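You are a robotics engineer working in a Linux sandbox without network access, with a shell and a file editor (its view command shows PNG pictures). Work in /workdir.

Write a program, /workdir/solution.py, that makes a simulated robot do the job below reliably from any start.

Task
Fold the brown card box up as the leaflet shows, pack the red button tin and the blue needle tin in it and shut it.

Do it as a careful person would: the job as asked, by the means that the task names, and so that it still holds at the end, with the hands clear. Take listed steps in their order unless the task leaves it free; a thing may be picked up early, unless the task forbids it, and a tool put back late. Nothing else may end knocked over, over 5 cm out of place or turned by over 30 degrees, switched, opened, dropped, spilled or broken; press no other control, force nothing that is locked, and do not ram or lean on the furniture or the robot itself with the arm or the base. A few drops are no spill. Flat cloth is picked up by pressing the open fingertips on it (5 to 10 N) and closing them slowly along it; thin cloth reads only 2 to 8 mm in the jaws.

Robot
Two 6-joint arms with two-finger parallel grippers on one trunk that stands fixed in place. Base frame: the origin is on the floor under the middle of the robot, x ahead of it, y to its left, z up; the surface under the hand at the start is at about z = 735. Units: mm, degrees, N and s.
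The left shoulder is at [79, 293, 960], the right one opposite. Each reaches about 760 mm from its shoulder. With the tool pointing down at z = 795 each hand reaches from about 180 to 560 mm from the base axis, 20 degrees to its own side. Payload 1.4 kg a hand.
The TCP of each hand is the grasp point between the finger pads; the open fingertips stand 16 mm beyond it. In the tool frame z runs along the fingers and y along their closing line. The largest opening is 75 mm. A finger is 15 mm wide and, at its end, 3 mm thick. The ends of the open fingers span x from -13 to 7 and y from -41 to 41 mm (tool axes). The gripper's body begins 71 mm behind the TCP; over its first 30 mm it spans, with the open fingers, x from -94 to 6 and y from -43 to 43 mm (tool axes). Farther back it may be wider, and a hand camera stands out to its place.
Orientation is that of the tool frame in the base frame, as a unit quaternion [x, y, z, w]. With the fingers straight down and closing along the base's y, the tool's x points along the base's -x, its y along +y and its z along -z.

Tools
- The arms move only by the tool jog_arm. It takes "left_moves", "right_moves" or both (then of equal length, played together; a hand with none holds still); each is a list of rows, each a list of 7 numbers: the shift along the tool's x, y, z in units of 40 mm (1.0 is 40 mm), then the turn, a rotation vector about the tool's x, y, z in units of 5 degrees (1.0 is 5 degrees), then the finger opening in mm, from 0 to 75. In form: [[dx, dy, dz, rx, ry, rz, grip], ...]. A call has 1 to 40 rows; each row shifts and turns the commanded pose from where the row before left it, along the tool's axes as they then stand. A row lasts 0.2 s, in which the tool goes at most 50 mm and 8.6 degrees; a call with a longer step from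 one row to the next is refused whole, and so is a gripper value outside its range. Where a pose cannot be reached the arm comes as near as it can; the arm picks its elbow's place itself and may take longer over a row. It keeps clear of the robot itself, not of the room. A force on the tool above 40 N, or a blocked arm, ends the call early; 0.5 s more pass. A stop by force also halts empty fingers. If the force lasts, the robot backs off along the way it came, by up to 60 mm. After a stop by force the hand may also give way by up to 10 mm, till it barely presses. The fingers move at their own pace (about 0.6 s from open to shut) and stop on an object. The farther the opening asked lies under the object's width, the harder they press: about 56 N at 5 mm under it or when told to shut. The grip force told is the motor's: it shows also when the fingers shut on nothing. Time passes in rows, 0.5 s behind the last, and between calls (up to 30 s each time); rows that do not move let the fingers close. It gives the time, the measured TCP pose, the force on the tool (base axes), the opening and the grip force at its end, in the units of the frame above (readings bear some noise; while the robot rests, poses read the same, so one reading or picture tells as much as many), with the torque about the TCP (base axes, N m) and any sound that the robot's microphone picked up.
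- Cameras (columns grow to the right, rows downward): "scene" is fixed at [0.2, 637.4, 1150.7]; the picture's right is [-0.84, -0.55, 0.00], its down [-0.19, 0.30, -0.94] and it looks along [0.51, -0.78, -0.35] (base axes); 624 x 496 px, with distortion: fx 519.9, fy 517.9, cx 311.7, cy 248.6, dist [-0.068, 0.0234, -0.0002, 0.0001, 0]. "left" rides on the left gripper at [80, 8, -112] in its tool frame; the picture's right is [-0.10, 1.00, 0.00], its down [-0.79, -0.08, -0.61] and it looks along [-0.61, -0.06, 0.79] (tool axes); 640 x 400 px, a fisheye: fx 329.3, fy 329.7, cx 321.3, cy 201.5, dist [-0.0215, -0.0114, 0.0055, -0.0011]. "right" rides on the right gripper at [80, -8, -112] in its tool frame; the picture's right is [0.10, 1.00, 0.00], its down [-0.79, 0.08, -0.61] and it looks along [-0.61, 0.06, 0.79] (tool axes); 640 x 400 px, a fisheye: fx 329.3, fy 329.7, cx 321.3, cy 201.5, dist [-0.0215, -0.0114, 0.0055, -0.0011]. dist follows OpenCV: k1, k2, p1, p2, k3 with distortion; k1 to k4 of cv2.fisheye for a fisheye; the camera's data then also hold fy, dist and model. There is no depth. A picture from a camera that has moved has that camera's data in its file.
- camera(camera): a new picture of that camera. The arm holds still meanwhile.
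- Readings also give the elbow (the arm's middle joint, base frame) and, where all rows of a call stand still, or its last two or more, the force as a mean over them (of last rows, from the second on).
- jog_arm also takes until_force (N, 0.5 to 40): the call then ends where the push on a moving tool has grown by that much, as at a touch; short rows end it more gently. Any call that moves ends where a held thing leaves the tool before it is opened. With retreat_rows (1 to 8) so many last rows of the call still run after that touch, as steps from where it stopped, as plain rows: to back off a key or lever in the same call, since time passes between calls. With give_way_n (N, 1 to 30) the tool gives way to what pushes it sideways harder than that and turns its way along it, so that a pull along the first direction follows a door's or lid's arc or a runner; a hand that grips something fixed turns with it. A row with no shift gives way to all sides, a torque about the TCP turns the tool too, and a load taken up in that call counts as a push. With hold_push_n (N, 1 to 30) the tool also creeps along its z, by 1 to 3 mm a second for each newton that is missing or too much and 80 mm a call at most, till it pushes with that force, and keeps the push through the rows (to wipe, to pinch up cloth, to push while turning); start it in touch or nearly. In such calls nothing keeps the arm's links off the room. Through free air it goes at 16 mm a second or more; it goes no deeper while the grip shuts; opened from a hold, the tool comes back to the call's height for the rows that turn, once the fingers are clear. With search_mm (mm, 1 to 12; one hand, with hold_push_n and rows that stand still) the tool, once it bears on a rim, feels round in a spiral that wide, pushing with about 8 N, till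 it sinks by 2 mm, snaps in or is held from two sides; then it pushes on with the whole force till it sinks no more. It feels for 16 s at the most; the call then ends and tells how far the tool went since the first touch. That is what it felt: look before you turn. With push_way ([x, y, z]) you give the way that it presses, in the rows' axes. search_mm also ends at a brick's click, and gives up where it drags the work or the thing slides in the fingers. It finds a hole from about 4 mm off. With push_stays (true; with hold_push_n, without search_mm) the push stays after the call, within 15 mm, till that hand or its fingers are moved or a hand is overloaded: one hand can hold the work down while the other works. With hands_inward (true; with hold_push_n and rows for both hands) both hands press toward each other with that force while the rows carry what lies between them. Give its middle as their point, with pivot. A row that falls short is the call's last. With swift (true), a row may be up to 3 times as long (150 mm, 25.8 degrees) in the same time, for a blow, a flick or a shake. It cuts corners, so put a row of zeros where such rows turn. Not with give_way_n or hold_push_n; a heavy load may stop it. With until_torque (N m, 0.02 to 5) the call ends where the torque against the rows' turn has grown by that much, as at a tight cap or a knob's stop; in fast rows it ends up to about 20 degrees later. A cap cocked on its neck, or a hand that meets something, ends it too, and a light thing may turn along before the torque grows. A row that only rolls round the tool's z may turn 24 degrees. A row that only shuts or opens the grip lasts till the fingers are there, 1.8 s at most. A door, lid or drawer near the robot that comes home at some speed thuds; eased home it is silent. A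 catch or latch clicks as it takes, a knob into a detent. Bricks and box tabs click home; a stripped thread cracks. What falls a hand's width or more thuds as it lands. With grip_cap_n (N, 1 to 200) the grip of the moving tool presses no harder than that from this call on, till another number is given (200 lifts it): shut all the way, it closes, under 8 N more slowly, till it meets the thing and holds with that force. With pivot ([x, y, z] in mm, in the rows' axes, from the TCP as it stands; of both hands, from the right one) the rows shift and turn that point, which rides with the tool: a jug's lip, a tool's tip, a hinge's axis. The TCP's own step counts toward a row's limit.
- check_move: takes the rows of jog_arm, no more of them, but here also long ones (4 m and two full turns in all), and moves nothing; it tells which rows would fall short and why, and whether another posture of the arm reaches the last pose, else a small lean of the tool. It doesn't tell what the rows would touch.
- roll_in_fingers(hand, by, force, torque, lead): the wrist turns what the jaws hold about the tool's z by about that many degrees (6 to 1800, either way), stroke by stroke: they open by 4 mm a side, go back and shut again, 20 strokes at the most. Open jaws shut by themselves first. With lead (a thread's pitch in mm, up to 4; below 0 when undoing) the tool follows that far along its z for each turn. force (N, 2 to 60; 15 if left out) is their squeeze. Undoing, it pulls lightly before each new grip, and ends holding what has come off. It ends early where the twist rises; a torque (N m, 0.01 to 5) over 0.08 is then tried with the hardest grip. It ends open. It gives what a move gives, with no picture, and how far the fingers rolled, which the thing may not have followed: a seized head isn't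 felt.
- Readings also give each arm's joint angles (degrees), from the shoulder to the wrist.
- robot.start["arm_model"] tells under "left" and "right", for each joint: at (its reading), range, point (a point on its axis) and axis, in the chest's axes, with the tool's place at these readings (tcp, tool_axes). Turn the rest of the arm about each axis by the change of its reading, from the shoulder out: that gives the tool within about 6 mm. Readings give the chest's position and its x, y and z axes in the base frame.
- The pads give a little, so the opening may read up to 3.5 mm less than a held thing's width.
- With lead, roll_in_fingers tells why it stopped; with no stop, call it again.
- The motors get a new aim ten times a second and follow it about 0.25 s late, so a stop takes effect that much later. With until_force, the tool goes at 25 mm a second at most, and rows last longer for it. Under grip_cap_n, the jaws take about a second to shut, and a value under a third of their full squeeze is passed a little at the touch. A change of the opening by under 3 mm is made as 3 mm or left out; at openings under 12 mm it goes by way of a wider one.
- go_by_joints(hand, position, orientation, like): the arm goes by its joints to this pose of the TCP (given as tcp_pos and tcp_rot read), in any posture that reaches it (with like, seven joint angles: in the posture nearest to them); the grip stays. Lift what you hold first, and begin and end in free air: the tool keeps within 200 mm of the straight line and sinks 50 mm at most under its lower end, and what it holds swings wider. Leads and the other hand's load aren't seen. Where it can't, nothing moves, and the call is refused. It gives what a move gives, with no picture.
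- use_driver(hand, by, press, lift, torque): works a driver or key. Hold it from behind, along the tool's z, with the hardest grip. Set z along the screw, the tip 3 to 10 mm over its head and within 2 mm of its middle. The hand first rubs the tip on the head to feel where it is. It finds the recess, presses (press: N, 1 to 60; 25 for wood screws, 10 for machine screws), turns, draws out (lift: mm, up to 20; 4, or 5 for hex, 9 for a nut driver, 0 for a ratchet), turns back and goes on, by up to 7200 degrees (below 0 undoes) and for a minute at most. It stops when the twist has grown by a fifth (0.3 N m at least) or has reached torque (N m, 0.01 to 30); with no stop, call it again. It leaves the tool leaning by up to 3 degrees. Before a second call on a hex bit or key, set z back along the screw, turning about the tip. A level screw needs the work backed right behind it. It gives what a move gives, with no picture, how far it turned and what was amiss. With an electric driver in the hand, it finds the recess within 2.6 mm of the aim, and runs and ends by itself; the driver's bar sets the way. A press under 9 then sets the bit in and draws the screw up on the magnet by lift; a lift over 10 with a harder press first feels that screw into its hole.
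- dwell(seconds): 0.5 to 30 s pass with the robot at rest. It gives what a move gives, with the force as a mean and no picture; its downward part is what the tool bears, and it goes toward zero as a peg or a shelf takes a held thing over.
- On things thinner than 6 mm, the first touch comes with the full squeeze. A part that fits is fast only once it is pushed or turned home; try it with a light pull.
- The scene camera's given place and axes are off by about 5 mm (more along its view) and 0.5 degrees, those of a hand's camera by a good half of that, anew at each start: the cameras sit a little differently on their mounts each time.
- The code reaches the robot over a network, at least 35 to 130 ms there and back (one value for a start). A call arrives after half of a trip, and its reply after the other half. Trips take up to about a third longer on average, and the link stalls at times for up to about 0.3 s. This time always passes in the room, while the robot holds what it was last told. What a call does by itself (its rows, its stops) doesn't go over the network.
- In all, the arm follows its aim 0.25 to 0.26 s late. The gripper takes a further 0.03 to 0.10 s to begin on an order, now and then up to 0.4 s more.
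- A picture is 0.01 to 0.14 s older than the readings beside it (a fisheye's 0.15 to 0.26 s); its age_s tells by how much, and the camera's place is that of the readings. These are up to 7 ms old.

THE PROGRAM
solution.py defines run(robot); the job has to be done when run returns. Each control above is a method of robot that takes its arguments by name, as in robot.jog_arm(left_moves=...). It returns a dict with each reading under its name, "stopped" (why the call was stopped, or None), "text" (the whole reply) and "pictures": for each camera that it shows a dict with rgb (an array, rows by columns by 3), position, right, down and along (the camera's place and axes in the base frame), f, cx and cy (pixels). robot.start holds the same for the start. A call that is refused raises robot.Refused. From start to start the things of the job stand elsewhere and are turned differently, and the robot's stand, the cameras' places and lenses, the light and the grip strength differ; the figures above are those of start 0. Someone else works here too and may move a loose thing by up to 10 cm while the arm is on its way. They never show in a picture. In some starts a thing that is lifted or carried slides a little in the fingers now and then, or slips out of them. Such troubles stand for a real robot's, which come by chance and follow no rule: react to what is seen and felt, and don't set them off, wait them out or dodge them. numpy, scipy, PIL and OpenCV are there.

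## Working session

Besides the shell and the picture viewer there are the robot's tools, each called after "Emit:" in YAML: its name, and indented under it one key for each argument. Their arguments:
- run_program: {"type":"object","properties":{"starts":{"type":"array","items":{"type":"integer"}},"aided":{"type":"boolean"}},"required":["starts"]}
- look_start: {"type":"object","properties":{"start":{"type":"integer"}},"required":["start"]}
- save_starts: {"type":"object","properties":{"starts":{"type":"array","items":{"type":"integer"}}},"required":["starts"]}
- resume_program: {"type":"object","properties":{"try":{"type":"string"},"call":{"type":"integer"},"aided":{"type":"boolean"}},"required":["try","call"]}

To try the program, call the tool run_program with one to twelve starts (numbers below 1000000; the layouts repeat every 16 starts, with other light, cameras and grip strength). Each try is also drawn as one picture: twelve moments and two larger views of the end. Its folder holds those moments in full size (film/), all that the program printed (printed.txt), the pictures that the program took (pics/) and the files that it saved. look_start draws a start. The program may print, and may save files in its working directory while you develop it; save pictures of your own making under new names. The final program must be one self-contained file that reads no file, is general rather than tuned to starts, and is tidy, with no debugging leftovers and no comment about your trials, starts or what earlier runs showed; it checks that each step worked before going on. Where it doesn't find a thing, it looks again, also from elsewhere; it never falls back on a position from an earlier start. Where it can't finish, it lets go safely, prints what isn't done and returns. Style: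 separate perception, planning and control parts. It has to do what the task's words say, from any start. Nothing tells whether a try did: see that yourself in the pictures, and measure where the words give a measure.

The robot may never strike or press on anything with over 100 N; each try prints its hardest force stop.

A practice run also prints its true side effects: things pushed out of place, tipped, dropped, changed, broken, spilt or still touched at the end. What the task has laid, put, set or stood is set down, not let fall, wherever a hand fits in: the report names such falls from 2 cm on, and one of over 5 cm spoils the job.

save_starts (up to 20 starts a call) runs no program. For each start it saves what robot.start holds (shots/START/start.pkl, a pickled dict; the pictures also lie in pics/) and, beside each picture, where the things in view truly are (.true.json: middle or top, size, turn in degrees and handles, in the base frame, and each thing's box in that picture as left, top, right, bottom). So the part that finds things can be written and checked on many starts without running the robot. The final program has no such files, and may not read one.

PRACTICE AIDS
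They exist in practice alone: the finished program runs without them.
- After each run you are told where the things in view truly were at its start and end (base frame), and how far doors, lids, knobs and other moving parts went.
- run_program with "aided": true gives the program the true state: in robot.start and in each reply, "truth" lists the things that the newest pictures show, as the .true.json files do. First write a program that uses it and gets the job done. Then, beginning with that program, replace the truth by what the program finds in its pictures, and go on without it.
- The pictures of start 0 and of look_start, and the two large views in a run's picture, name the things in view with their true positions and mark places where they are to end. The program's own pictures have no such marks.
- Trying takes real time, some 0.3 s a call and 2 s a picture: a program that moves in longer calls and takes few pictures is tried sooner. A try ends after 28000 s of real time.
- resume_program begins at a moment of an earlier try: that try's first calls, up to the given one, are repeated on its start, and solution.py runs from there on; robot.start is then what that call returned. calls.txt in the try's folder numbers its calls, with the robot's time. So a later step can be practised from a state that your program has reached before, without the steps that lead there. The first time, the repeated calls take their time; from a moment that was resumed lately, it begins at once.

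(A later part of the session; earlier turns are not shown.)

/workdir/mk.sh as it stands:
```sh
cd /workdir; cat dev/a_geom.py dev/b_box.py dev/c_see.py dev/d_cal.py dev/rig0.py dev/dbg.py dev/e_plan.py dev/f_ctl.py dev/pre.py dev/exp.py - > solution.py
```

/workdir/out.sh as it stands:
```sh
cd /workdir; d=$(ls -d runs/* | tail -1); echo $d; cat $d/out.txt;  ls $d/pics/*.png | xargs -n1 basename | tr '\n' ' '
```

```bash
cd /workdir/dev; cat a_geom.py b_box.py
```

```text
import cv2
import numpy as np
from scipy.optimize import least_squares
from scipy.spatial.transform import Rotation

# ---------------------------------------------------------------------------
# Geometry: poses are 4 x 4 matrices, lengths are mm, angles are degrees.
# ---------------------------------------------------------------------------

HANDS = ("left", "right")
SIGN = {"left": 1, "right": -1}
OTHER = {"left": "right", "right": "left"}
EX, EY, EZ = np.eye(3)


def vec(*values):
    return np.array(values, float)


def unit(v):
    v = np.asarray(v, float)
    return v / np.maximum(np.linalg.norm(v, axis=-1, keepdims=True), 1e-9)


def sin(angle):
    return np.sin(np.radians(angle))


def cos(angle):
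    return np.cos(np.radians(angle))


def atan2(y, x):
    return np.degrees(np.arctan2(y, x))


def wrap(angle, period=360.0):
    return (angle + period / 2) % period - period / 2


def turn(rotvec):
    return cv2.Rodrigues(np.radians(np.asarray(rotvec, float)))[0]


def turn_of(matrix):
    return np.degrees(Rotation.from_matrix(matrix[:3, :3]).as_rotvec())


def pose(place=(0, 0, 0), axes=None):
    result = np.eye(4)
    result[:3, 3] = place
    if axes is not None:
        result[:3, :3] = axes
    return result


def inverse(frame):
    return pose(-frame[:3, :3].T @ frame[:3, 3], frame[:3, :3].T)


def apply(frame, points):
    return np.asarray(points, float) @ frame[:3, :3].T + frame[:3, 3]


def about(point, rotvec):
    """The motion that turns about a line through the point."""
    axes = turn(rotvec)
    return pose(point - axes @ point, axes)


def gap(a, b):
    """Shift and turn that lead from pose a to pose b, in the outer axes."""
    return b[:3, 3] - a[:3, 3], turn_of(b[:3, :3] @ a[:3, :3].T)


def blend(a, b, share):
    shift, rotvec = gap(a, b)
    return pose(a[:3, 3] + share * shift, turn(share * rotvec) @ a[:3, :3])


# ---------------------------------------------------------------------------
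# Model of the arms
# ---------------------------------------------------------------------------

ARM_ROOT = {hand: vec(60, 300 * SIGN[hand], 960) for hand in HANDS}
SHOULDER_OUT, UPPER_ARM, FOREARM, FOREARM_BEND, WRIST_LINK = 20.0, 264.0, 252.24, 13.76, 74.0
WRIST_TO_TCP = vec(44, 0, 166.3)
JOINT_LOW = vec(-148, -88, 2, -88, 2, -118)
JOINT_HIGH = vec(173, 118, 175, 88, 178, 118)
JOINT_STIFFNESS = np.radians(1000 * vec(380, 450, 450, 14, 13, 13))  # N mm a degree


def arm_chain(hand, q):
    """Tool pose, and a point on and the direction of each joint's axis."""
    s = SIGN[hand]
    out = vec(cos(q[0]), -s * sin(q[0]), 0)
    across = vec(-out[1], out[0], 0)

    def ray(elevation):
        return cos(elevation) * out + sin(elevation) * EZ

    shoulder = ARM_ROOT[hand] + SHOULDER_OUT * out
    elbow = shoulder + UPPER_ARM * ray(90 - q[1])
    knuckle = elbow + FOREARM * ray(90 - q[1] - q[2] + FOREARM_BEND)
    pitch = 90 - q[1] - q[2] - q[3]
    link, normal = ray(pitch), ray(pitch + 90)
    wrist = knuckle + WRIST_LINK * link
    axes = np.column_stack([-normal, across, link])
    axes = axes @ turn(-s * (q[4] - 90) * EX) @ turn(-s * q[5] * EZ)
    points = np.array([ARM_ROOT[hand], shoulder, elbow, knuckle, wrist, wrist])
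    directions = np.array([-s * EZ, across, across, across, s * normal, -s * axes[:, 2]])
    return pose(wrist + axes @ WRIST_TO_TCP, axes), points, directions


def tool_pose(hand, q):
    return arm_chain(hand, q)[0]


def joints_for(hand, tool):
    """Elbow-up joint angles for a tool pose; the elbow's is negative beyond reach."""
    s = SIGN[hand]
    axes = tool[:3, :3]
    wrist = tool[:3, 3] - axes @ WRIST_TO_TCP - ARM_ROOT[hand]
    heading = atan2(wrist[1], wrist[0])
    out = vec(cos(heading), sin(heading), 0)
    across = vec(-out[1], out[0], 0)
    pitch = wrap(atan2(axes[2, 2], axes[:, 2] @ out) + 60) - 60
    link = cos(pitch) * out + sin(pitch) * EZ
    normal = -sin(pitch) * out + cos(pitch) * EZ
    reach = wrist - WRIST_LINK * link - SHOULDER_OUT * out
    span = np.linalg.norm(reach)
    cosine = (span**2 - UPPER_ARM**2 - FOREARM**2) / (2 * UPPER_ARM * FOREARM)
    bend = np.degrees(np.arccos(np.clip(cosine, -1, 1)))
    lift = atan2(reach[2], reach @ out) + atan2(FOREARM * sin(bend), UPPER_ARM + FOREARM * cos(bend))
    sway = -np.degrees(np.arcsin(np.clip(axes[:, 2] @ across, -1, 1)))
    rest = (np.column_stack([-normal, across, link]) @ turn(sway * EX)).T @ axes
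    q = vec(-s * heading, 90 - lift, bend + FOREARM_BEND, lift - bend - FOREARM_BEND - pitch,
            90 - s * sway, -s * atan2(rest[1, 0], rest[0, 0]))
    if cosine > 1:
        q[2] = UPPER_ARM + FOREARM - span
    return q


def joint_margin(hand, tool):
    """Degrees left to the nearest joint limit or to the stretched elbow."""
    q = joints_for(hand, tool)
    return min((q - JOINT_LOW).min(), (JOINT_HIGH - q).min(), (q[2] - FOREARM_BEND - 10) / 2)


def joint_strain(hand, tool, point, force):
    """How far the joints must be ordered beyond their place to exert a force at a point."""
    _, points, directions = arm_chain(hand, joints_for(hand, tool))
    return np.cross(directions, point - points) @ force / JOINT_STIFFNESS


# ---------------------------------------------------------------------------
# Model of the box. Its frame lies in the middle of the floor panel, with x
# toward the lid, y toward the left side and z up.
# ---------------------------------------------------------------------------

CARD = 3.0
HALF = 76.5
WALL = 49.0
EAR_X = 73.2
LID_X = HALF + WALL
FLAP_X = 268.5
WING_Y = 71.4
TOP_X, INNER_X = -125.7, -132.7


class Panel:
    """A flat piece of the blank; its first edge is the crease to its parent."""

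    def __init__(self, parent, outline):
        self.parent = parent
        self.outline = np.array(outline, float)
        a, b = self.outline[:2]
        self.pivot = np.append((a + b) / 2, 0)
        self.outward = np.append(unit([b[1] - a[1], a[0] - b[0]]), 0)
        if self.outward[:2] @ (self.outline.mean(0) - a) < 0:
            self.outward *= -1
        self.axis = np.cross(self.outward, EZ)


def make_panels():
    def both_halves(half):
        return [(half[0][0], -half[0][1])] + half + [(x, -y) for x, y in half[:0:-1]]

    panels = {
        "floor": Panel(None, both_halves([(-HALF, HALF), (HALF, HALF)])),
        "front": Panel("floor", both_halves([(-HALF, 76.0), (TOP_X, 76.0)])),
        "top": Panel("front", both_halves([(TOP_X, 73.5), (INNER_X, 73.5)])),
        "inner": Panel("top", both_halves([(INNER_X, 73.5), (-177.8, 70.5), (-177.8, 59), (-180.7, 56.5),
                                           (-180.7, 25), (-177.8, 22.5)])),
        "back": Panel("floor", both_halves([(HALF, 76.0), (LID_X, 76.0)])),
        "lid": Panel("back", both_halves([(LID_X, WING_Y), (FLAP_X, WING_Y)])),
        "flap": Panel("lid", both_halves([(FLAP_X, 67), (306, 55)])),
    }
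    for hand, s in SIGN.items():
        outlines = {
            "side": ("floor", [(-EAR_X, HALF), (EAR_X, HALF), (EAR_X, 125.5), (-EAR_X, 125.5)]),
            "front ear": (hand + " side", [(-EAR_X, 79.3), (-EAR_X, 123.5), (-112, 123.5), (-132, 113.4),
                                           (-132, 79.3)]),
            "back ear": (hand + " side", [(EAR_X, 79.3), (EAR_X, 123.5), (109, 123.5), (127.5, 113.6),
                                          (127.5, 79.3)]),
            "wing": ("lid", [(131, WING_Y), (259.5, WING_Y), (243.5, 112.4), (175, 112.4), (155, 101.8), (141, 91),
                             (133, 80)]),
        }
        for name, (parent, outline) in outlines.items():
            panels[f"{hand} {name}"] = Panel(parent, [(x, s * y) for x, y in outline])
    return panels


PANELS = make_panels()


def panel_frames(folds):
    """For each panel, the motion from its flat place to its folded place."""
    frames = {"floor": np.eye(4)}
    for name, panel in PANELS.items():
        if panel.parent:
            frames[name] = frames[panel.parent] @ about(panel.pivot, folds.get(name, 0.0) * panel.axis)
    return frames


# ---------------------------------------------------------------------------
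# Perception
# ---------------------------------------------------------------------------


class View:
    """A picture with its lens, and the camera's pose as the robot reads it."""

    def __init__(self, picture):
        self.rgb = np.asarray(picture["rgb"])
        self.fisheye = picture.get("model") == "fisheye"
        self.dist = np.append(picture.get("dist", []), np.zeros(5))[:5]
        self.focal = vec(picture["f"], picture.get("fy", picture["f"]))
        self.centre = vec(picture["cx"], picture["cy"])
        axes = np.column_stack([picture["right"], picture["down"], picture["along"]])
        self.read_pose = pose(picture["position"], Rotation.from_matrix(axes).as_matrix())

    def project(self, camera, points):
        """Pixels of points, for a camera pose given in the points' frame."""
        p = (np.asarray(points, float) - camera[:3, 3]) @ camera[:3, :3]
        k = self.dist
        radius = np.maximum(np.hypot(p[..., 0], p[..., 1]), 1e-9)
        angle = np.minimum(np.arctan2(radius, p[..., 2]), 1.5)
        if self.fisheye:
            a2 = angle * angle
            size = angle * (1 + a2 * (k[0] + a2 * (k[1] + a2 * (k[2] + a2 * k[3]))))
        else:
            a2 = np.tan(angle) ** 2
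            size = np.tan(angle) * (1 + a2 * (k[0] + a2 * (k[1] + a2 * k[4])))
            size = np.where(angle > 0.9, 9.0, size)
        return self.centre + self.focal * p[..., :2] * (size / radius)[..., None]
```

```bash
cd /workdir/dev; cat c_see.py d_cal.py e_plan.py
```

```text
CAMERA_MOUNT = {
    "left": pose((81.7, 9.2, -110.8), Rotation.from_matrix(
        [[-0.0959, -0.7866, -0.6099], [0.9954, -0.0758, -0.0587], [0, -0.6128, 0.7903]]).as_matrix()),
    "right": pose((79.9, -9.3, -110.9), Rotation.from_matrix(
        [[0.0993, -0.7866, -0.6094], [0.9951, 0.0787, 0.0605], [0, -0.6124, 0.7905]]).as_matrix()),
}


def hand_solids(opening):
    """Corner points of convex solids that cover the gripper, in tool axes."""
    finger = vec((4, 0, 16), (-5, 0, 16), (4, 3, 16), (-5, 3, 16), (7, 0, -62), (-62, 0, -62),
                 (7, 32, -62), (-40, 32, -62))
    solids = [(finger + opening / 2 * EY) * (1, s, 1) for s in (1, -1)]
    reach = max(43, opening / 2 + 32)
    solids.append(vec(*[(x, y, z) for x in (7, -94) for y in (-reach, reach) for z in (-62, -75)]))
    solids.append(vec(*[(x, y, z) for x in (7, -94) for y in (-45, 45) for z in (-75, -230)]))
    return solids


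class EdgeMarks:
    """Points along the cut edges and the creases of the blank."""

    def __init__(self, spacing=5.0):
        rows = []
        for index, (name, panel) in enumerate(PANELS.items()):
            corners = panel.outline
            area = cv2.contourArea(corners.astype(np.float32), True)
            edges = [(a, b, np.sign(area), k == 0) for k, (a, b) in enumerate(zip(corners, np.roll(corners, -1, 0)))]
            if name == "floor":
                edges = []
                for s in (1, -1):
                    slot = vec((-71.7, 20.5), (-67, 20.5), (-67, 60), (-71.7, 60)) * (1, s)
                    edges += [(a, b, -s, False) for a, b in zip(slot, np.roll(slot, -1, 0))]
            children = [child for child in PANELS.values() if child.parent == name]
            for a, b, side, crease in edges:
                along = unit(b - a)
                count = max(1, round(np.linalg.norm(b - a) / spacing))
                for share in (np.arange(count) + 0.5) / count:
                    point = np.append(a + share * (b - a), 0)
                    if not any(abs((point - c.pivot) @ c.outward) < 0.1 for c in children):
                        rows.append([index, crease, *point, *along, 0, side * along[1], -side * along[0], 0])
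        rows = np.array(rows)
        self.panel, self.crease = rows[:, 0].astype(int), rows[:, 1] > 0
        self.point, self.along, self.outward = rows[:, 2:5], rows[:, 5:8], rows[:, 8:11]


MARKS = EdgeMarks()


def stacked_frames(folds):
    return np.array(list(panel_frames(folds).values()))


def carry(frames, points, shift=1.0):
    return np.einsum("nij,nj->ni", frames[:, :3, :3], points) + shift * frames[:, :3, 3]


def hidden_by_card(frames, eye, points, margin=2.0):
    """Which points lie behind some panel, seen from the eye."""
    hidden = np.zeros(len(points), bool)
    for frame, panel in zip(frames, PANELS.values()):
        a, b = apply(inverse(frame), eye), apply(inverse(frame), points)
        crosses = (a[2] * b[:, 2] < 0) & (np.abs(b[:, 2]) > 0.3)
        hit = a + (b - a) * (a[2] / np.where(crosses, a[2] - b[:, 2], 1))[:, None]
        low, high = panel.outline.min(0) - margin, panel.outline.max(0) + margin
        hidden |= crosses & (hit[:, :2] > low).all(1) & (hit[:, :2] < high).all(1)
    return hidden


def sample(image, pixels):
    flat = np.asarray(pixels, np.float32).reshape(len(pixels), -1, 2)
    values = cv2.remap(image, flat[..., 0], flat[..., 1], cv2.INTER_LINEAR)
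    return values.reshape(np.shape(pixels)[:-1] + image.shape[2:])


def tint(rgb):
    """Two log ratios of the colour channels, free of brightness."""
    logs = np.log(np.asarray(rgb, np.float32).clip(0) + 4)
    return np.stack([logs[..., 0] - logs[..., 1], logs[..., 1] - logs[..., 2]], -1)


def clear_mask(view, solids, grow=5):
    """Ones where the picture shows the room; the solids are in the camera's frame."""
    height, width = view.rgb.shape[:2]
    blocked = np.ones((height, width), np.uint8)
    blocked[1:-1, 1:-1] = 0
    if view.fisheye:
        rows, columns = np.indices(blocked.shape)
        blocked[np.hypot(columns - view.centre[0], rows - view.centre[1]) > view.focal[0]] = 1
    for solid in solids:
        between = np.linspace(solid[:, None], solid[None], 5).reshape(-1, 3)
        between = between[between[:, 2] > 0.3 * np.linalg.norm(between, axis=1)]
        if len(between) > 2:
            pixels = view.project(np.eye(4), between).astype(np.int32)
            cv2.fillConvexPoly(blocked, cv2.convexHull(pixels), 1)
    return 1.0 - cv2.dilate(blocked, np.ones((2 * grow + 1,) * 2, np.uint8)).astype(np.float32)


class EdgeSearch:
    """Scores, across each visible edge of the model, where the picture shows that edge."""

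    def __init__(self, view, camera, folds, reach):
        self.view = view
        frames = stacked_frames(folds)
        own = frames[MARKS.panel]
        eye = camera[:3, 3]
        sight = unit(eye - carry(own, MARKS.point))
        facing = (own[:, :3, 2] * sight).sum(1)
        flat = MARKS.point + np.outer(np.sign(facing), EZ) * CARD / 2
        bent = np.array([abs(folds.get(name, 0.0)) for name in PANELS])[MARKS.panel]
        inset = np.where(facing > 0, CARD / 2 * np.tan(np.radians(np.minimum(bent, 120)) / 2), 0)
        flat -= MARKS.outward * (MARKS.crease * inset)[:, None]
        points = carry(own, flat)
        outward = carry(own, MARKS.outward, 0)
        pixel = view.project(camera, points)
        along = unit(view.project(camera, points + carry(own, MARKS.along, 0)) - pixel)
        normal = along[:, ::-1] * (1, -1)
        scale = ((view.project(camera, points + outward) - pixel) * normal).sum(1)
        normal *= np.sign(scale)[:, None]
        far_face = view.project(camera, carry(own, flat * (1, 1, -1)))
        band = np.maximum(((far_face - pixel) * normal).sum(1), 0) * ~MARKS.crease
        keep = (np.abs(facing) > 0.15) & (~MARKS.crease | (bent > 35)) & (sample(view.clear, pixel) > 0.99)
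        keep &= ~hidden_by_card(frames, eye, points) & (MARKS.crease | ~self.in_slit(frames, points + 4 * outward, own))
        self.panel, self.flat, self.crease = MARKS.panel[keep], flat[keep], MARKS.crease[keep]
        self.pixel, self.normal = pixel[keep], normal[keep]
        self.offsets = np.arange(-reach, reach + 1.0)
        self.score = np.zeros((keep.sum(), len(self.offsets)))
        if keep.any():
            self.score = self.scores(along[keep], np.minimum(band[keep], 12), reach)
        self.place = self.peaks()

    @staticmethod
    def in_slit(frames, beyond, own):
        """Edges that have a panel lying flush right beside them."""
        flush = np.zeros(len(beyond), bool)
        for frame, panel in zip(frames, PANELS.values()):
            p = apply(inverse(frame), beyond)
            hull = panel.outline
            inside = (p[:, :2] > hull.min(0)).all(1) & (p[:, :2] < hull.max(0)).all(1) & (np.abs(p[:, 2]) < 4)
            other = np.array([q is not panel for q in PANELS.values()])[MARKS.panel]
            flush |= inside & other & (np.abs(own[:, :3, 2] @ frame[:3, 2]) > 0.95)
        return flush

    def scores(self, along, band, reach):
        """Fits card face, dark cut face and background to the colours at each offset."""
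        window = np.arange(-5.0, 18.0)
        steps = np.arange(-reach + window[0], reach + window[-1] + 1)
        line = self.pixel[:, None] + steps[None, :, None] * self.normal[:, None]
        image = self.view.rgb.astype(np.float32)
        colours = np.mean([sample(image, line + k * along[:, None]) for k in (-2, 0, 2)], 0)
        strips = np.lib.stride_tricks.sliding_window_view(colours, len(window), 1)
        face = np.tile(1 / (1 + np.exp(2.2 * window)), (len(band), 1))
        beyond = 1 / (1 + np.exp(2.2 * (band[:, None] - window)))
        weight = (window <= band[:, None] + 5) * np.minimum(1, 3 / np.maximum(band, 1e-3)[:, None] + face + beyond)
        weight /= weight.sum(1, keepdims=True)
        basis = np.stack([face + 0.25 * (1 - face - beyond), beyond], 2)
        weighted = basis * weight[..., None]
        solver = weighted @ np.linalg.inv(basis.transpose(0, 2, 1) @ weighted)
        fitted = strips @ solver[:, None]
        mean = strips @ weight[:, None, :, None]
        misfit = strips - fitted @ basis.transpose(0, 2, 1)[:, None]
        contrast = vec((1, 1, 1), (6, -6, 0), (0, 3, -3)) / 3

        def power(values):
            return (((contrast @ values) ** 2).sum(2) * weight[:, None]).sum(2)

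        gain = np.maximum(power(strips - mean) - 1.5 * power(misfit), 0)
        strength = np.sqrt(gain) / (mean[..., 0].mean(2) + 10)
        off_colour = (((tint(fitted[..., 0]) - self.view.card_tint) / (0.11, 0.22)) ** 2).sum(2)
        clear = sample(self.view.clear, self.pixel[:, None] + self.offsets[None, :, None] * self.normal[:, None])
        self.trust = np.exp(-0.5 * np.maximum(off_colour - 1, 0)) * clear
        return strength

    def peaks(self):
        """Keeps the local maxima of the scores and returns their places to a fraction of a pixel."""
        s = self.score
        if not len(s):
            return s
        before, after = np.roll(s, 1, 1), np.roll(s, -1, 1)
        peak = (s > before) & (s >= after)
        peak[:, [0, -1]] = False
        place = self.offsets + 0.5 * (after - before) / np.maximum(2 * s - before - after, 1e-6) * peak
        self.score = peak * self.trust * s**2 / (s**2 + 0.07**2) * (s > 0.025)
        return place

    def predict(self, camera, frames):
        pixels = self.view.project(camera, carry(frames[self.panel], self.flat))
        return ((pixels - self.pixel) * self.normal).sum(1)

    def match(self, predicted, blur):
        """The likely offset of each edge near the predicted one, and how sure it is."""
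        likely = self.score * np.exp(-0.5 * ((self.place - predicted[:, None]) / blur) ** 2)
        total = likely.sum(1)
        return (likely * self.place).sum(1) / (total + 1e-12), total / (total + 0.25)


def fit_edges(views, scene_for, spread, blurs, start=None):
    """Fits parameters to the edges in some views.

    scene_for(parameters) gives the cameras' poses in the box's frame and the
    folds. The prior is zero with the given spread, the search narrows through
    the blurs (pixels). Returns the parameters, the information that the
    pictures give on them, and each view's search with the sureness of its edges.
    """
    spread = np.asarray(spread, float)
    prior = np.diag(spread**-2) if spread.ndim == 1 else np.linalg.inv(spread)
    x = np.zeros(len(prior)) if start is None else np.array(start, float)

    def predict(parameters):
        cameras, folds = scene_for(parameters)
        frames = stacked_frames(folds)
        return [s.predict(camera, frames) for s, camera in zip(searches, cameras)]

    for blur in blurs:
        cameras, folds = scene_for(x)
        searches = [EdgeSearch(v, camera, folds, int(3 * blur) + 3) for v, camera in zip(views, cameras)]
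        origin, here = x.copy(), predict(x)
        slopes = [np.array(s).T for s in zip(*[[(b - a) / 0.05 for a, b in zip(here, predict(x + 0.05 * d))]
                                               for d in np.eye(len(x))])]
        for _ in range(6):
            information, pull = np.zeros_like(prior), -prior @ x
            for search, base, slope in zip(searches, here, slopes):
                predicted = base + slope @ (x - origin)
                found, search.sure = search.match(predicted, blur)
                search.miss = found - predicted
                weight = search.sure * np.where(search.crease, 0.2, 1) / (1 + 0.4 * blur) ** 2
                information += slope.T @ (slope * weight[:, None])
                pull += slope.T @ (weight * search.miss)
            x = x + np.linalg.solve(information + prior, pull)
    return x, information, searches


def nudge(six):
    return pose(six[:3], turn(six[3:6]))


TIP_MARKS = vec((6.5, -39.3, 16), (6.5, 39.3, 16))


def find_fingertips(hand, views):
    """Pixels of the open fingers' tips, from views with different backgrounds."""
    view, mount = views[0], CAMERA_MOUNT[hand]
    grey = np.mean([v.rgb.mean(2) / v.rgb[100:250, 180:460].mean() for v in views], 0).astype(np.float32)
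    grey = cv2.GaussianBlur(grey, (0, 0), 0.8)
    slope = np.dstack([cv2.Sobel(grey, cv2.CV_32F, 1, 0), cv2.Sobel(grey, cv2.CV_32F, 0, 1)])
    shifts = np.mgrid[-22:22.1:0.25, -22:22.1:0.25].reshape(2, -1).T
    found = []
    for mark, s in zip(TIP_MARKS, (-1, 1)):
        rim = vec((6.5, 42.8, 2), (6.5, 40.6, 16), (6.5, 37.9, 16), (-2, 37.7, 16)) * (1, s, 1)
        corners = view.project(mount, rim)
        total = 0
        for a, b in zip(corners, corners[1:]):
            normal = unit(b - a)[::-1] * (-s, s)
            line = np.linspace(a, b, 10)[1:-1]
            total = total + np.sqrt(np.maximum(sample(slope, line[:, None] + shifts) @ normal, 0)).mean(0)
        found.append(view.project(mount, mark) + shifts[np.argmax(total)])
    return np.array(found)


class ArmModel:
    """What an arm's readings leave out: its joints' zero errors and its camera's seat."""

    def __init__(self, hand, errors=np.zeros(12)):
        self.hand = hand
        self.errors = errors
        self.mount = nudge(errors[6:]) @ CAMERA_MOUNT[hand]

    def true_pose(self, read):
        return tool_pose(self.hand, joints_for(self.hand, read) + self.errors[:6])

    def read_pose(self, true, strain=0.0):
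        return tool_pose(self.hand, joints_for(self.hand, true) - self.errors[:6] + strain)


def table_pose(x, y, z, yaw):
    return pose((x, y, z), turn(yaw * EZ))


def yaw_of(frame):
    return atan2(frame[1, 0], frame[0, 0])


def calibrate(sightings, fingertips, box):
    """Arm models and the box's pose that explain the sightings of the flat blank.

    A sighting is (hand, read tool pose, tool pose in the box's frame for the
    nominal camera seat, information on the latter).
    """
    spread = np.r_[np.tile([1.5, 1, 1.5, 3, 3, 3, 2.5, 2.5, 2.5, 0.3, 0.3, 0.3], 2), 30, 30, 10, 10]
    noise = np.diag([0.7, 0.7, 0.7, 0.2, 0.2, 0.2]) ** 2
    scales = [np.linalg.cholesky(np.linalg.inv(np.linalg.inv(s[3] + 1e-4 * np.eye(6)) + noise)).T
              for s in sightings]

    def unpack(x):
        return {h: ArmModel(h, x[12 * k:12 * k + 12]) for k, h in enumerate(HANDS)}, box @ table_pose(*x[24:])

    def misses(x):
        arms, frame = unpack(x)
        out = [x / spread]
        for (hand, read, seen, _), scale in zip(sightings, scales):
            arm = arms[hand]
            error = inverse(frame @ seen) @ arm.true_pose(read) @ nudge(arm.errors[6:])
            out.append(scale @ np.r_[error[:3, 3], turn_of(error)])
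        for hand, (view, pixels) in fingertips.items():
            out.append((view.project(arms[hand].mount, TIP_MARKS) - pixels).ravel() / 0.3)
        return np.concatenate(out)

    x = least_squares(misses, np.zeros(len(spread)), loss="soft_l1", f_scale=2, x_scale=spread, ftol=1e-4).x
    return unpack(x)


# ---------------------------------------------------------------------------
# Planning: paths of the fingertips, in the box's frame
# ---------------------------------------------------------------------------

CREASE_MOMENT = 1.25  # N mm for each mm of a crease
TIP_Z = 16.0


def finger_points(opening, finger):
    """Points on the four long edges of a finger (of both if finger is 0), in tool axes."""
    back = np.arange(0, 70, 1.5)
    thick, wide = np.interp(back, (0, 14, 78), (2.2, 5.3, 32)), np.interp(back, (0, 16, 78), (-5, -13, -62))
    return np.concatenate([np.column_stack([x + 0 * back, s * (opening / 2 + y + 0 * back), TIP_Z - back])
                           for s in ((finger,) if finger else (1, -1)) for x in (7, wide) for y in (0, thick)])


def tip_at(place, axes, opening=0.0, finger=0, force=(0, 0, 0)):
    """The step that has the lower corner of a fingertip at a place."""
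    point = vec(7 if axes[2, 0] <= 0 else -5, finger * opening / 2, TIP_Z)
    return Step(pose(place - axes @ point, axes), opening, force, point)


class Hinge:
    """Where a panel's crease lies and how the panel stands, for given folds."""

    def __init__(self, name, folds, angle=None):
        panel = self.panel = PANELS[name]
        self.frame = panel_frames(folds if angle is None else {**folds, name: angle})[name]
        self.pivot = apply(self.frame, panel.pivot)
        self.axis, self.outward, self.inward = (self.frame[:3, :3] @ v for v in (panel.axis, panel.outward, EZ))
        self.width = np.linalg.norm(panel.outline[0] - panel.outline[1])
        self.moment = CREASE_MOMENT * self.width

    def spot(self, along, radius):
        return self.pivot + along * self.axis + radius * self.outward


def hook_step(hinge, along, radius, axes, bite, lift, opening=75):
    """One open finger's tip digs into the panel's cut edge and carries it by friction."""
    finger = np.sign(axes[:, 1] @ hinge.panel.outward)
    force = lift * hinge.inward - bite * hinge.outward
    return tip_at(hinge.spot(along, radius - 0.45 * bite) - hinge.inward, axes, opening, finger, force)


def push_step(hinge, along, radius, depth, axes, load=1.0, bite=0.0, opening=0.0, finger=0):
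    """The finger bears on the panel from outside, with its tip so deep beyond the rim."""
    corner = tip_at(np.zeros(3), axes, opening, finger)
    points = apply(corner.tool, finger_points(opening, finger))
    points = points[np.abs(points @ hinge.axis + along) < hinge.width / 2 + 1]
    swing = np.arange(0, 140, 2.0)[:, None]
    tips = -depth * (cos(swing) * hinge.outward + sin(swing) * hinge.inward)
    placed = points + tips[:, None]
    sunk = ((placed @ hinge.outward < 0) & (placed @ hinge.inward > 0)).any(1)
    place = hinge.spot(along, radius) - CARD / 2 * hinge.inward + tips[np.argmin(sunk)]
    lever = radius if swing[np.argmin(sunk)] > 25 else radius - depth
    return tip_at(place, axes, opening, finger, load * hinge.moment / lever * hinge.inward - bite * hinge.outward)
```

```bash
cd /workdir/dev; cat f_ctl.py pre.py exp.py mk.sh out.sh
```

```text
# ---------------------------------------------------------------------------
# Control
# ---------------------------------------------------------------------------

ROW_TIME = 0.2


def aim(heading, tilt, roll=0.0):
    """Tool axes for fingers that lean from straight down toward a heading."""
    return turn(heading * EZ) @ turn(-tilt * EY) @ np.diag([-1.0, 1, -1]) @ turn(roll * EZ)


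class Step:
    """A true tool pose with the jaws' opening and the force to exert at a point of the tool."""

    def __init__(self, tool, grip, force=(0, 0, 0), point=(0, 0, 0)):
        self.tool, self.grip, self.force, self.point = tool, grip, vec(*force), vec(*point)

    def within(self, frame):
        return Step(frame @ self.tool, self.grip, frame[:3, :3] @ self.force, self.point)

    def but(self, shift=(0, 0, 0), grip=None, force=None):
        return Step(pose(shift) @ self.tool, self.grip if grip is None else grip,
                    self.force if force is None else force, self.point)


class Arms:
    """Moves both hands along paths of steps in the base frame."""

    def __init__(self, robot):
        self.robot = robot
        self.reading = robot.start
        self.models = {hand: ArmModel(hand) for hand in HANDS}
        self.ordered = {hand: self.read(hand) for hand in HANDS}
        self.step = {hand: Step(self.read(hand), 75) for hand in HANDS}

    def read(self, hand):
        axes = Rotation.from_quat(self.reading[hand + "_tcp_rot"]).as_matrix()
        return pose(self.reading[hand + "_tcp_pos"], axes)

    def tool(self, hand):
        return self.models[hand].true_pose(self.read(hand))

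    def opening(self, hand):
        return self.reading[hand + "_gripper_width"]

    def force(self, hand):
        return vec(*self.reading[hand + "_force"])

    def order_for(self, hand, step):
        strain = joint_strain(hand, step.tool, apply(step.tool, step.point), step.force)
        return self.models[hand].read_pose(step.tool, strain)

    def follow(self, paths, speed=150.0, **options):
        """Plays a list of steps for each hand, side by side."""
        orders = {hand: [(self.ordered[hand], self.step[hand].grip)] for hand in paths}
        for k in range(max(len(path) for path in paths.values())):
            legs = {}
            for hand, path in paths.items():
                step = self.step[hand] = path[min(k, len(path) - 1)]
                legs[hand] = (*orders[hand][-1], self.order_for(hand, step), step.grip)
            sizes = [np.linalg.norm(gap(a, b), axis=1) / (speed * ROW_TIME, 8) for a, _, b, _ in legs.values()]
            count = max(1, int(np.ceil(np.max(sizes))))
            for hand, (a, grip, b, new_grip) in legs.items():
                orders[hand] += [(blend(a, b, t), grip + t * (new_grip - grip)) for t in np.arange(1, count + 1) / count]
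        for first in range(1, len(orders[hand]), 40):
            self.send({hand: orders[hand][first:first + 40] for hand in paths}, options)
            if self.reading["stopped"]:
                break
        return self.reading["stopped"]

    def send(self, orders, options):
        moves = {}
        for hand, path in orders.items():
            rows = moves[hand + "_moves"] = []
            for target, grip in path:
                if joint_margin(hand, target) < 0.5:
                    print("MARGIN", hand, joints_for(hand, target))
                step = inverse(self.ordered[hand]) @ target
                rows.append([float(v) for v in (*step[:3, 3] / 40, *turn_of(step) / 5, np.clip(grip, 0, 75))])
                self.ordered[hand] = target
        self.reading = self.robot.jog_arm(**moves, **options)
        if self.reading["stopped"]:
            self.ordered.update({hand: self.read(hand) for hand in orders})

    def view(self, camera):
        """A new picture, with the parts that the grippers hide marked."""
        view = View(self.robot.camera(camera=camera)["pictures"][camera])
        view.name = camera
        view.pose = view.read_pose
        if camera in HANDS:
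            view.read_tool = self.read(camera)
            view.pose = self.tool(camera) @ self.models[camera].mount
        solids = [apply(inverse(view.pose) @ self.tool(hand), solid)
                  for hand in HANDS for solid in hand_solids(self.opening(hand))]
        view.clear = clear_mask(view, solids)
        return view


def survey_poses(hand, box):
    s = SIGN[hand]
    toward = box[:3, 3] - ARM_ROOT[hand]
    heading = atan2(toward[1], toward[0])
    poses = []
    for swing, tilt, roll, distance, x in ((0, 25, 0, 330, 30), (50, 35, 0, 270, 30), (0, 40, -70, 250, 0),
                                           (-45, 40, -30, 250, -30), (0, 25, 60, 260, 0)):
        axes = aim(heading + s * swing, tilt, s * roll)
        eye = apply(box, (x, 0, 0)) - distance * axes @ unit((-0.4, 0, 0.9))
        poses.append(pose(eye - axes @ CAMERA_MOUNT[hand][:3, 3], axes))
    return [p for p in poses if joint_margin(hand, p) > 2 and p[2, 3] > box[2, 3] + 60]


def survey(arms, box):
    sightings, tips, tints = [], {}, {}
    for hand in HANDS:
        views = []
        for tool in survey_poses(hand, box):
            arms.follow({hand: [Step(tool, 75)] * 2, OTHER[hand]: [PARKED[OTHER[hand]]]}, 220)
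            view = arms.view(hand)
            read = inverse(box) @ view.read_tool
            pixels = view.project(read @ CAMERA_MOUNT[hand], np.mgrid[-70:71:10, -70:71:10, 0:1].reshape(3, -1).T)
            view.card_tint = np.median(tint(sample(view.rgb, pixels[sample(view.clear, pixels) > 0.9])), 0)
            x, information, (search,) = fit_edges([view], lambda p: ([read @ nudge(p) @ CAMERA_MOUNT[hand]], {}),
                                                  [8, 8, 8, 4, 4, 4], [14, 8, 4, 2, 1])
            views.append(view)
            if (search.sure > 0.4).mean() > 0.7:
                sightings.append((hand, view.read_tool, read @ nudge(x), information))
        tips[hand] = views[0], find_fingertips(hand, views)
        tints[hand] = np.median([v.card_tint for v in views], 0)
    arms.models, box = calibrate(sightings, tips, box)
    print(len(sightings), "sightings")
    return box, tints


PARKED = {hand: Step(pose((330, 300 * SIGN[hand], 930), aim(0, 15)), 75) for hand in HANDS}


import pickle, time, os, sys, contextlib, traceback
class Tap:
    """dev wrapper: counts calls, logs pictures with truth"""
    def __init__(s,r,n0=0): s.r=r; s.start=r.start; s.Refused=r.Refused; s.n=n0; s.log=[]; s.last=r.start; s.truth=r.start.get('truth')
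    def __getattr__(s,name):
        def f(**kw):
            s.n+=1
            o=getattr(s.r,name)(**kw); s.truth=o.get('truth',s.truth)
            if name=='camera':
                c=kw['camera']; s.log.append(dict(n=s.n,cam=c,pic=o['pictures'][c],truth=o.get('truth'),read={k:v for k,v in s.last.items() if k not in('pictures','truth','text')}))
            elif 'clock' in o:
                s.last=o
                extra=[l for l in o['text'].split('\n') if not l.startswith(('clock','left_','right_','chest','left joints allow','right joints allow')) and 'stops so far' not in l and 'as much as was asked' not in l]
                if extra: print('   !!',s.n,extra)
            return o
        return f
def mark(name):
    pickle.dump(dict(n=robot.n,B=B,BH=BH,tints=tints,err={h:A.models[h].errors for h in HANDS},ordered=A.ordered,step={h:vars(A.step[h]) for h in HANDS}),open(name+'.pkl','wb')); print('MARK',name,robot.n)
def run(r):
    global A,B,BH,robot,tints
    with open('out.txt','w') as fh, contextlib.redirect_stdout(fh):
        try:
            robot=Tap(r); A=Arms(robot)
            if RESUME:
                st=pickle.load(open('/workdir/runs/'+RESUME+'.pkl','rb'))
                robot.n=st['n'];B=st['B'];tints=st['tints'];A.models={h:ArmModel(h,st['err'][h]) for h in HANDS};A.ordered=st['ordered']
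                BH=st.get('BH',{h:B for h in HANDS})
                if 'step' in st: A.step={h:Step(**st['step'][h]) for h in HANDS}
            else:
                B,tints=survey(A,true_box(r.start['truth'])); BH={h:B for h in HANDS}; mark('cal'); print([A.models[h].errors for h in HANDS])
            main()
        except Exception: print(traceback.format_exc(-2))
    pickle.dump(robot.log,open('log.pkl','wb')); pickle.dump(MOVES,open('moves.pkl','wb'))
def at(p,R,grip=0,finger=0,f=(0,0,0),x=7):
    o=vec(x,finger*grip/2,16); return Step(pose(vec(*p)-R@o,R),grip,f,o)
FOLDS={}
def folds():
    FOLDS.update(truth_state(robot.truth)[1]); return FOLDS
def go(speed=150,say='',opt={},**P):
    A.follow({h:[s.within(BH[h]) for s in (p if isinstance(p,list) else [p])] for h,p in P.items()},speed,**opt)
    MOVES.append((dict(A.ordered),{k:v for k,v in A.reading.items() if k!='text'},{h:inverse(BH[h])@A.tool(h) for h in HANDS},dict(folds()),robot.n))
    if say:
        out=''
        for h in P:
            s=A.step[h];p=apply(inverse(BH[h])@A.tool(h),s.point)
            if h[0] in say: out+=f"{h[0]} {p} e{p-apply(inverse(BH[h])@s.tool,s.point)} F{np.round(A.force(h)@B[:3,:3]).astype(int)} "+(f'w{A.opening(h)} ' if abs(A.opening(h)-s.grip)>1 else '')
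        print(robot.n,' '.join(out.split()),brief(robot.truth))
    assert opt or not A.reading['stopped']
def relook(c):
    global B
    v=A.view(c); v.card_tint=tints[c]; f=folds()
    cam=lambda p:inverse(BH[c]@table_pose(*p[:4]))@A.tool(c)@nudge(np.r_[0,0,0,p[4:]])@A.models[c].mount
    x,I,(S,)=fit_edges([v],lambda p:([cam(p)],f),[15,15,3,8,.4,.4,.4],[20,14,8,4,2,1])
    B=BH[c]=BH[c]@table_pose(*x[:4]); print('   relook',robot.n,c,x[:4],f'n={(S.sure>.4).sum()}/{len(S.sure)}')
RESUME=None
MOVES=[]
HOLD={}
def lean(h,l,t,roll=0): return turn(-SIGN[h]*l*EX)@aim(0,t,SIGN[h]*roll)
def cur(h): return A.step[h].within(inverse(BH[h]))
def up(h,z=90):
    s=cur(h); return s.but((0,0,max(0,z-apply(s.tool,s.point)[2])),force=(0,0,0))
def over(s,z=90): return s.but((0,0,max(0,z-apply(s.tool,s.point)[2])),force=(0,0,0))
def travel(z=90,**P):
    go(100,**{h:[cur(h).but(force=(0,0,0)),up(h,z)] for h in P}); go(200,**{h:over(s,z) for h,s in P.items()}); go(120,**P)
def holding(h,f=vec(0,0,0),n=None): return HOLD[h].but(force=(-.8*f[0],-.8*f[1],-(HOLD['n'] if n is None else n)))
def work(h,S,sp,say=True): go(sp,h[0] if say else '',**{h:S,OTHER[h]:[holding(OTHER[h],s.force) for s in S]})
def hold(h,p,R,n=20): HOLD[h]=tip_at(vec(*p),R); HOLD['n']=n; return HOLD[h].but((0,0,15))
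def hook(h,name,along,L,R,top=40,bite=12,opening=75):
    o=OTHER[h];H=lambda a:Hinge(name,folds(),a)
    st=hook_step(H(0),along,L+3,R,0,0,opening)
    travel(**{h:st.but((0,0,13)),o:HOLD[o].but((0,0,15))})
    relook(o);relook(h)
    go(30,h[0],**{o:[HOLD[o],holding(o)],h:[st.but((0,0,-1)),hook_step(H(0),along,L+3,R,0,-5,opening).but((0,0,-1))]})
    work(h,[hook_step(H(0),along,L,R,bite,-5,opening).but((0,0,-1))],60)
    T=H(0).moment/L
    work(h,[hook_step(H(a),along,L,R,bite,T*min(1,a/8),opening) for a in (0,3,6,9,12,16,20,25,30,35,40)],100)
    s=hook_step(H(top),along,L,R,0,0,opening)
    work(h,[s,s.but(15*H(top).outward)],60)
    assert folds()[name]>4
def press(h,name,along,L,D,R,top,wait=6,z=70,back=None,flat=True):
    H=lambda a:Hinge(name,folds(),a);a0=folds()[name]
    def P(a,l=1):
        d=np.interp(a,(45,70),(min(D,L*sin(a0)-1) if flat and a0<40 else D,D))
        return push_step(H(a),along,L,d,R(a) if callable(R) else R,l,l*flat*np.interp(a,(20,60),(6,0)))
    st=P(a0,0).but(-8*unit(H(a0).inward*(1,1,0)))
    travel(z,**{h:st})
    work(h,[P(a0,0)]+[P(a) for a in np.linspace(a0,top,14)],70)
    if wait: robot.dwell(seconds=wait)
    work(h,[P(a,l) for a,l in zip(np.linspace(top-10,back or .5*top-8,5),(.7,.4,.2,0,0))],70)
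    assert folds()[name]>50
def ear(h,e,top=130):
    n=f'{h} {e} ear';al=-16*np.sign(Hinge(n,folds()).axis[2])
    press(h,n,al,59 if e=='front' else 54,14,lambda a:lean(h,np.interp(a,(30,100),(34,3)),12 if e=='front' else 25),top,flat=False,z=60)cat: mk.sh: No such file or directory
cat: out.sh: No such file or directory
```

```bash
cd /workdir; cat mk.sh out.sh; cd dev; cat rig0.py dbg.py all.py clear.py ov.py mont.py t8.py; ls ../runs | tail -5; ls ../runs/023_start1 ../runs/023_start1/film ../shots/1 ../shots/1/pics
```

```text
cd /workdir; cat dev/a_geom.py dev/b_box.py dev/c_see.py dev/d_cal.py dev/rig0.py dev/dbg.py dev/e_plan.py dev/f_ctl.py dev/pre.py dev/exp.py - > solution.py
cd /workdir; d=$(ls -d runs/* | tail -1); echo $d; cat $d/out.txt;  ls $d/pics/*.png | xargs -n1 basename | tr '\n' ' '
import pickle, time
np.set_printoptions(suppress=True, precision=1, linewidth=200)
def aim(az,tilt,roll=0):
    return turn(az*EZ)@turn(-tilt*EY)@np.diag([-1.,1,-1])@turn(roll*EZ)
SHORT={'front wall':'front','wall top':'top','inner wall':'inner','back wall':'back','lid flap':'flap','left lid wing':'left wing','right lid wing':'right wing'}
def truth_state(tr):
    B=None;f={}
    for t in tr:
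        if t['name']=='brown card box': B=(t['centre'],t['yaw']+90,t['tilt'])
        elif 'now' in t: n=t['name'][15:]; f[SHORT.get(n,n)]=t['now']
    return B,f
def brief(tr):
    B,f=truth_state(tr)
    return ('<%d %d %d y%d t%d>'%(*B[0],B[1],B[2]) if B else '')+' '+' '.join(f"{''.join(w[0] for w in k.split()) if ' ' in k else k}={v:.0f}" for k,v in sorted(f.items()) if abs(v)>1.5)
def draw(view,cam,folds,search=None,sc=1):
    im=cv2.resize(view.rgb,None,fx=sc,fy=sc,interpolation=cv2.INTER_CUBIC)
    if hasattr(view,'clear'):
        cs,_=cv2.findContours((view.clear>.5).astype(np.uint8),cv2.RETR_LIST,cv2.CHAIN_APPROX_SIMPLE); cv2.drawContours(im,[(c*sc).astype(np.int32) for c in cs],-1,(0,120,255),1)
    if search is None:
      for F,p in zip(stacked_frames(folds),PANELS.values()):
        o=np.c_[p.outline,np.full(len(p.outline),0)]
        P=np.concatenate([np.linspace(a,b,8) for a,b in zip(o,np.roll(o,-1,0))])
        cv2.polylines(im,[(((view.project(cam,apply(F,P))+.5)*sc-.5)*16).astype(np.int32)],True,(255,0,255),1,cv2.LINE_AA,4)
    else:
        px=view.project(cam,carry(stacked_frames(folds)[search.panel],search.flat))
        for u,s in zip(px,search.sure): cv2.circle(im,tuple((((u+.5)*sc-.5)*16).astype(int)),20,(0,255,255) if s>.4 else (255,0,0),-1,cv2.LINE_AA,4)
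    return im
def sheet(ims,cols,sc=1,out='/workdir/v/a.png'):
    h=max(i.shape[0] for i in ims);w=max(i.shape[1] for i in ims)
    W=np.zeros((h*((len(ims)+cols-1)//cols),w*cols,3),np.uint8)
    for k,i in enumerate(ims): W[h*(k//cols):h*(k//cols)+i.shape[0],w*(k%cols):w*(k%cols)+i.shape[1]]=i
    cv2.imwrite(out,cv2.resize(W[...,::-1],None,fx=sc,fy=sc,interpolation=cv2.INTER_AREA))
def true_box(tr):
    (c,yaw,_),f=truth_state(tr); A=[];Bp=[]
    fr=panel_frames(f)
    for t in tr:
        if 'pivot' in t:
            n=t['name'][15:];n=SHORT.get(n,n);p=PANELS[n]
            if p.parent=='floor' or (n in('top','inner','lid') and max(abs(v) for v in f.values())<1): A.append(p.pivot[:2]);Bp.append(t['pivot'][:2])
    A.append([0,0]);Bp.append(c[:2]);A=np.array(A);Bp=np.array(Bp)
    r=least_squares(lambda x:np.r_[(A@turn(x[2]*EZ)[:2,:2].T+x[:2]-Bp).ravel(),x[2]-yaw],[c[0],c[1],yaw]).x
    return pose([r[0],r[1],736.5],turn(r[2]*EZ))
def read_tool(e,h): return pose(e['read'][h+'_tcp_pos'],Rotation.from_quat(e['read'][h+'_tcp_rot']).as_matrix())
for _f in ['a_geom','b_box','c_see','d_cal','rig0','dbg','e_plan','f_ctl']: exec(compile(open(f'/workdir/dev/{_f}.py').read(),_f,'exec'))
# dev: clearance model
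from scipy.spatial import cKDTree, ConvexHull
def surf(P,step=9):
    H=ConvexHull(P);out=[]
    for t in P[H.simplices]:
        n=int(max(np.linalg.norm(t-np.roll(t,1,0),axis=1))/step)+1
        out+=[(i*t[0]+j*t[1]+(n-i-j)*t[2])/n for i in range(n+1) for j in range(n+1-i)]
    out=np.array(out);return out[np.unique(np.round(out/(step*.6)),axis=0,return_index=True)[1]]
_HC={}
def hand_cloud(h,w):
    k=(h,round(w/5))
    if k not in _HC:
        c=CAMERA_MOUNT[h][:3,3]+vec(6,0,-8);cube=vec(*[(x,y,z) for x in(-1,1) for y in(-1,1) for z in(-1,1)])
        S=hand_solids(w)[:3]+[vec(*[(x,y,z) for x in (7,-94) for y in (-45,45) for z in (-75,-100)]),vec(*[(-44+34*cos(a),34*sin(a),z) for a in range(0,360,45) for z in(-100,-200)])]
        _HC[k]=np.concatenate([surf(s) for s in S]+[surf(c+cube*13),np.linspace(c,(-15,0,-125),12)])
    return _HC[k]
def body(h,T,w):
    P=apply(T,hand_cloud(h,w));pts=arm_chain(h,joints_for(h,T))[1]
    L=np.concatenate([np.linspace(pts[2],pts[3],12),np.linspace(pts[3],pts[4],4)])
    _,p,d=arm_chain(h,joints_for(h,T));L=np.r_[L,[pts[4]+SIGN[h]*d[4]*55]]
    return P,L
def clearance(Ts,ws):
    (a,la),(b,lb)=[body(h,Ts[h],ws[h]) for h in HANDS];ta,tb=cKDTree(a),cKDTree(b)
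    return min(ta.query(b,distance_upper_bound=60)[0].min(),ta.query(lb)[0].min()-40,tb.query(la)[0].min()-40,cKDTree(la).query(lb)[0].min()-80,60)
def room(h,T,w):
    P,L=body(h,T,w);hi=P[hand_cloud(h,w)[:,2]<-50]
    beam=lambda Q:np.hypot(np.maximum(Q[:,0]-150,0),np.maximum(Q[:,2]-890,0)).min()
    return min(beam(P),beam(L)-40),hi[:,2].min()-735,(P[:,0]-.3*(P[:,2]-735)).max()
# overlay hand hulls on logged pictures: ov.py run index crop scale
exec(open('/workdir/dev/all.py').read())
import sys
L=pickle.load(open(sys.argv[1]+'/log.pkl','rb'));st=pickle.load(open('runs/007_start1/cal.pkl','rb'))
e=L[int(sys.argv[2])];v=View(e['pic']);sc=3;im=cv2.resize(v.rgb,None,fx=sc,fy=sc,interpolation=cv2.INTER_CUBIC);im=(255*(im/255)**.6).astype(np.uint8)
for h in HANDS:
    T=ArmModel(h,st['err'][h]).true_pose(read_tool(e,h))
    for s in hand_solids(e['read'][h+'_gripper_width']):
        cv2.polylines(im,[cv2.convexHull((v.project(v.read_pose,apply(T,s))*sc).astype(np.int32))],True,(255,0,0) if h=='left' else (0,255,255),1)
x0,y0,x1,y1=[int(a)*sc for a in sys.argv[3].split(',')];sheet([im[y0:y1,x0:x1]],1)
import sys
from PIL import Image
# mont.py out cols scale files...
out,cols,sc=sys.argv[1],int(sys.argv[2]),float(sys.argv[3]); fs=sys.argv[4:]
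ims=[]
for f in fs:
    f,*c=f.split(':'); im=Image.open(f).convert('RGB')
    if c: im=im.crop(tuple(map(int,c[0].split(','))))
    ims.append(im.resize((int(im.width*sc),int(im.height*sc)),Image.LANCZOS))
w=max(i.width for i in ims);h=max(i.height for i in ims)
W=Image.new('RGB',(w*cols,h*((len(ims)+cols-1)//cols)))
for k,i in enumerate(ims): W.paste(i,(w*(k%cols),h*(k//cols)))
W.save(out)
exec(open('/workdir/dev/all.py').read())
X,Y=np.meshgrid(np.arange(1000,100,-3.),np.arange(450,-450,-3.),indexing='ij')
P=np.dstack([X,Y,X*0+736])
ims=[]
for s in range(16):
    st=pickle.load(open(f'shots/{s}/start.pkl','rb'));v=View(st['pictures']['scene'])
    im=sample(v.rgb,v.project(v.read_pose,P)).copy()
    for x in range(200,1000,200):
        for y in range(-400,401,200): cv2.drawMarker(im,(int((450-y)/3),int((1000-x)/3)),(0,0,255),0,5)
    cv2.putText(im,str(s),(3,15),0,.5,(255,0,0),2); ims.append(im)
sheet(ims,4)
019_start1
020_start1
021_start1
022_start1
023_start1
../runs/023_start1:
calls.txt
film
film.png
log.pkl
moves.pkl
out.txt
printed.txt
solution.py

../runs/023_start1/film:
00_26s.png
01_32s.png
02_37s.png
03_49s.png
04_55s.png
05_60s.png
06_66s.png
07_72s.png
08_78s.png
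09_90s.png
10_100s.png
11_101s.png

../shots/1:
pics
start.pkl

../shots/1/pics:
000_left.json
000_left.png
000_left.true.json
000_right.json
000_right.png
000_right.true.json
000_scene.json
000_scene.png
000_scene.true.json
```

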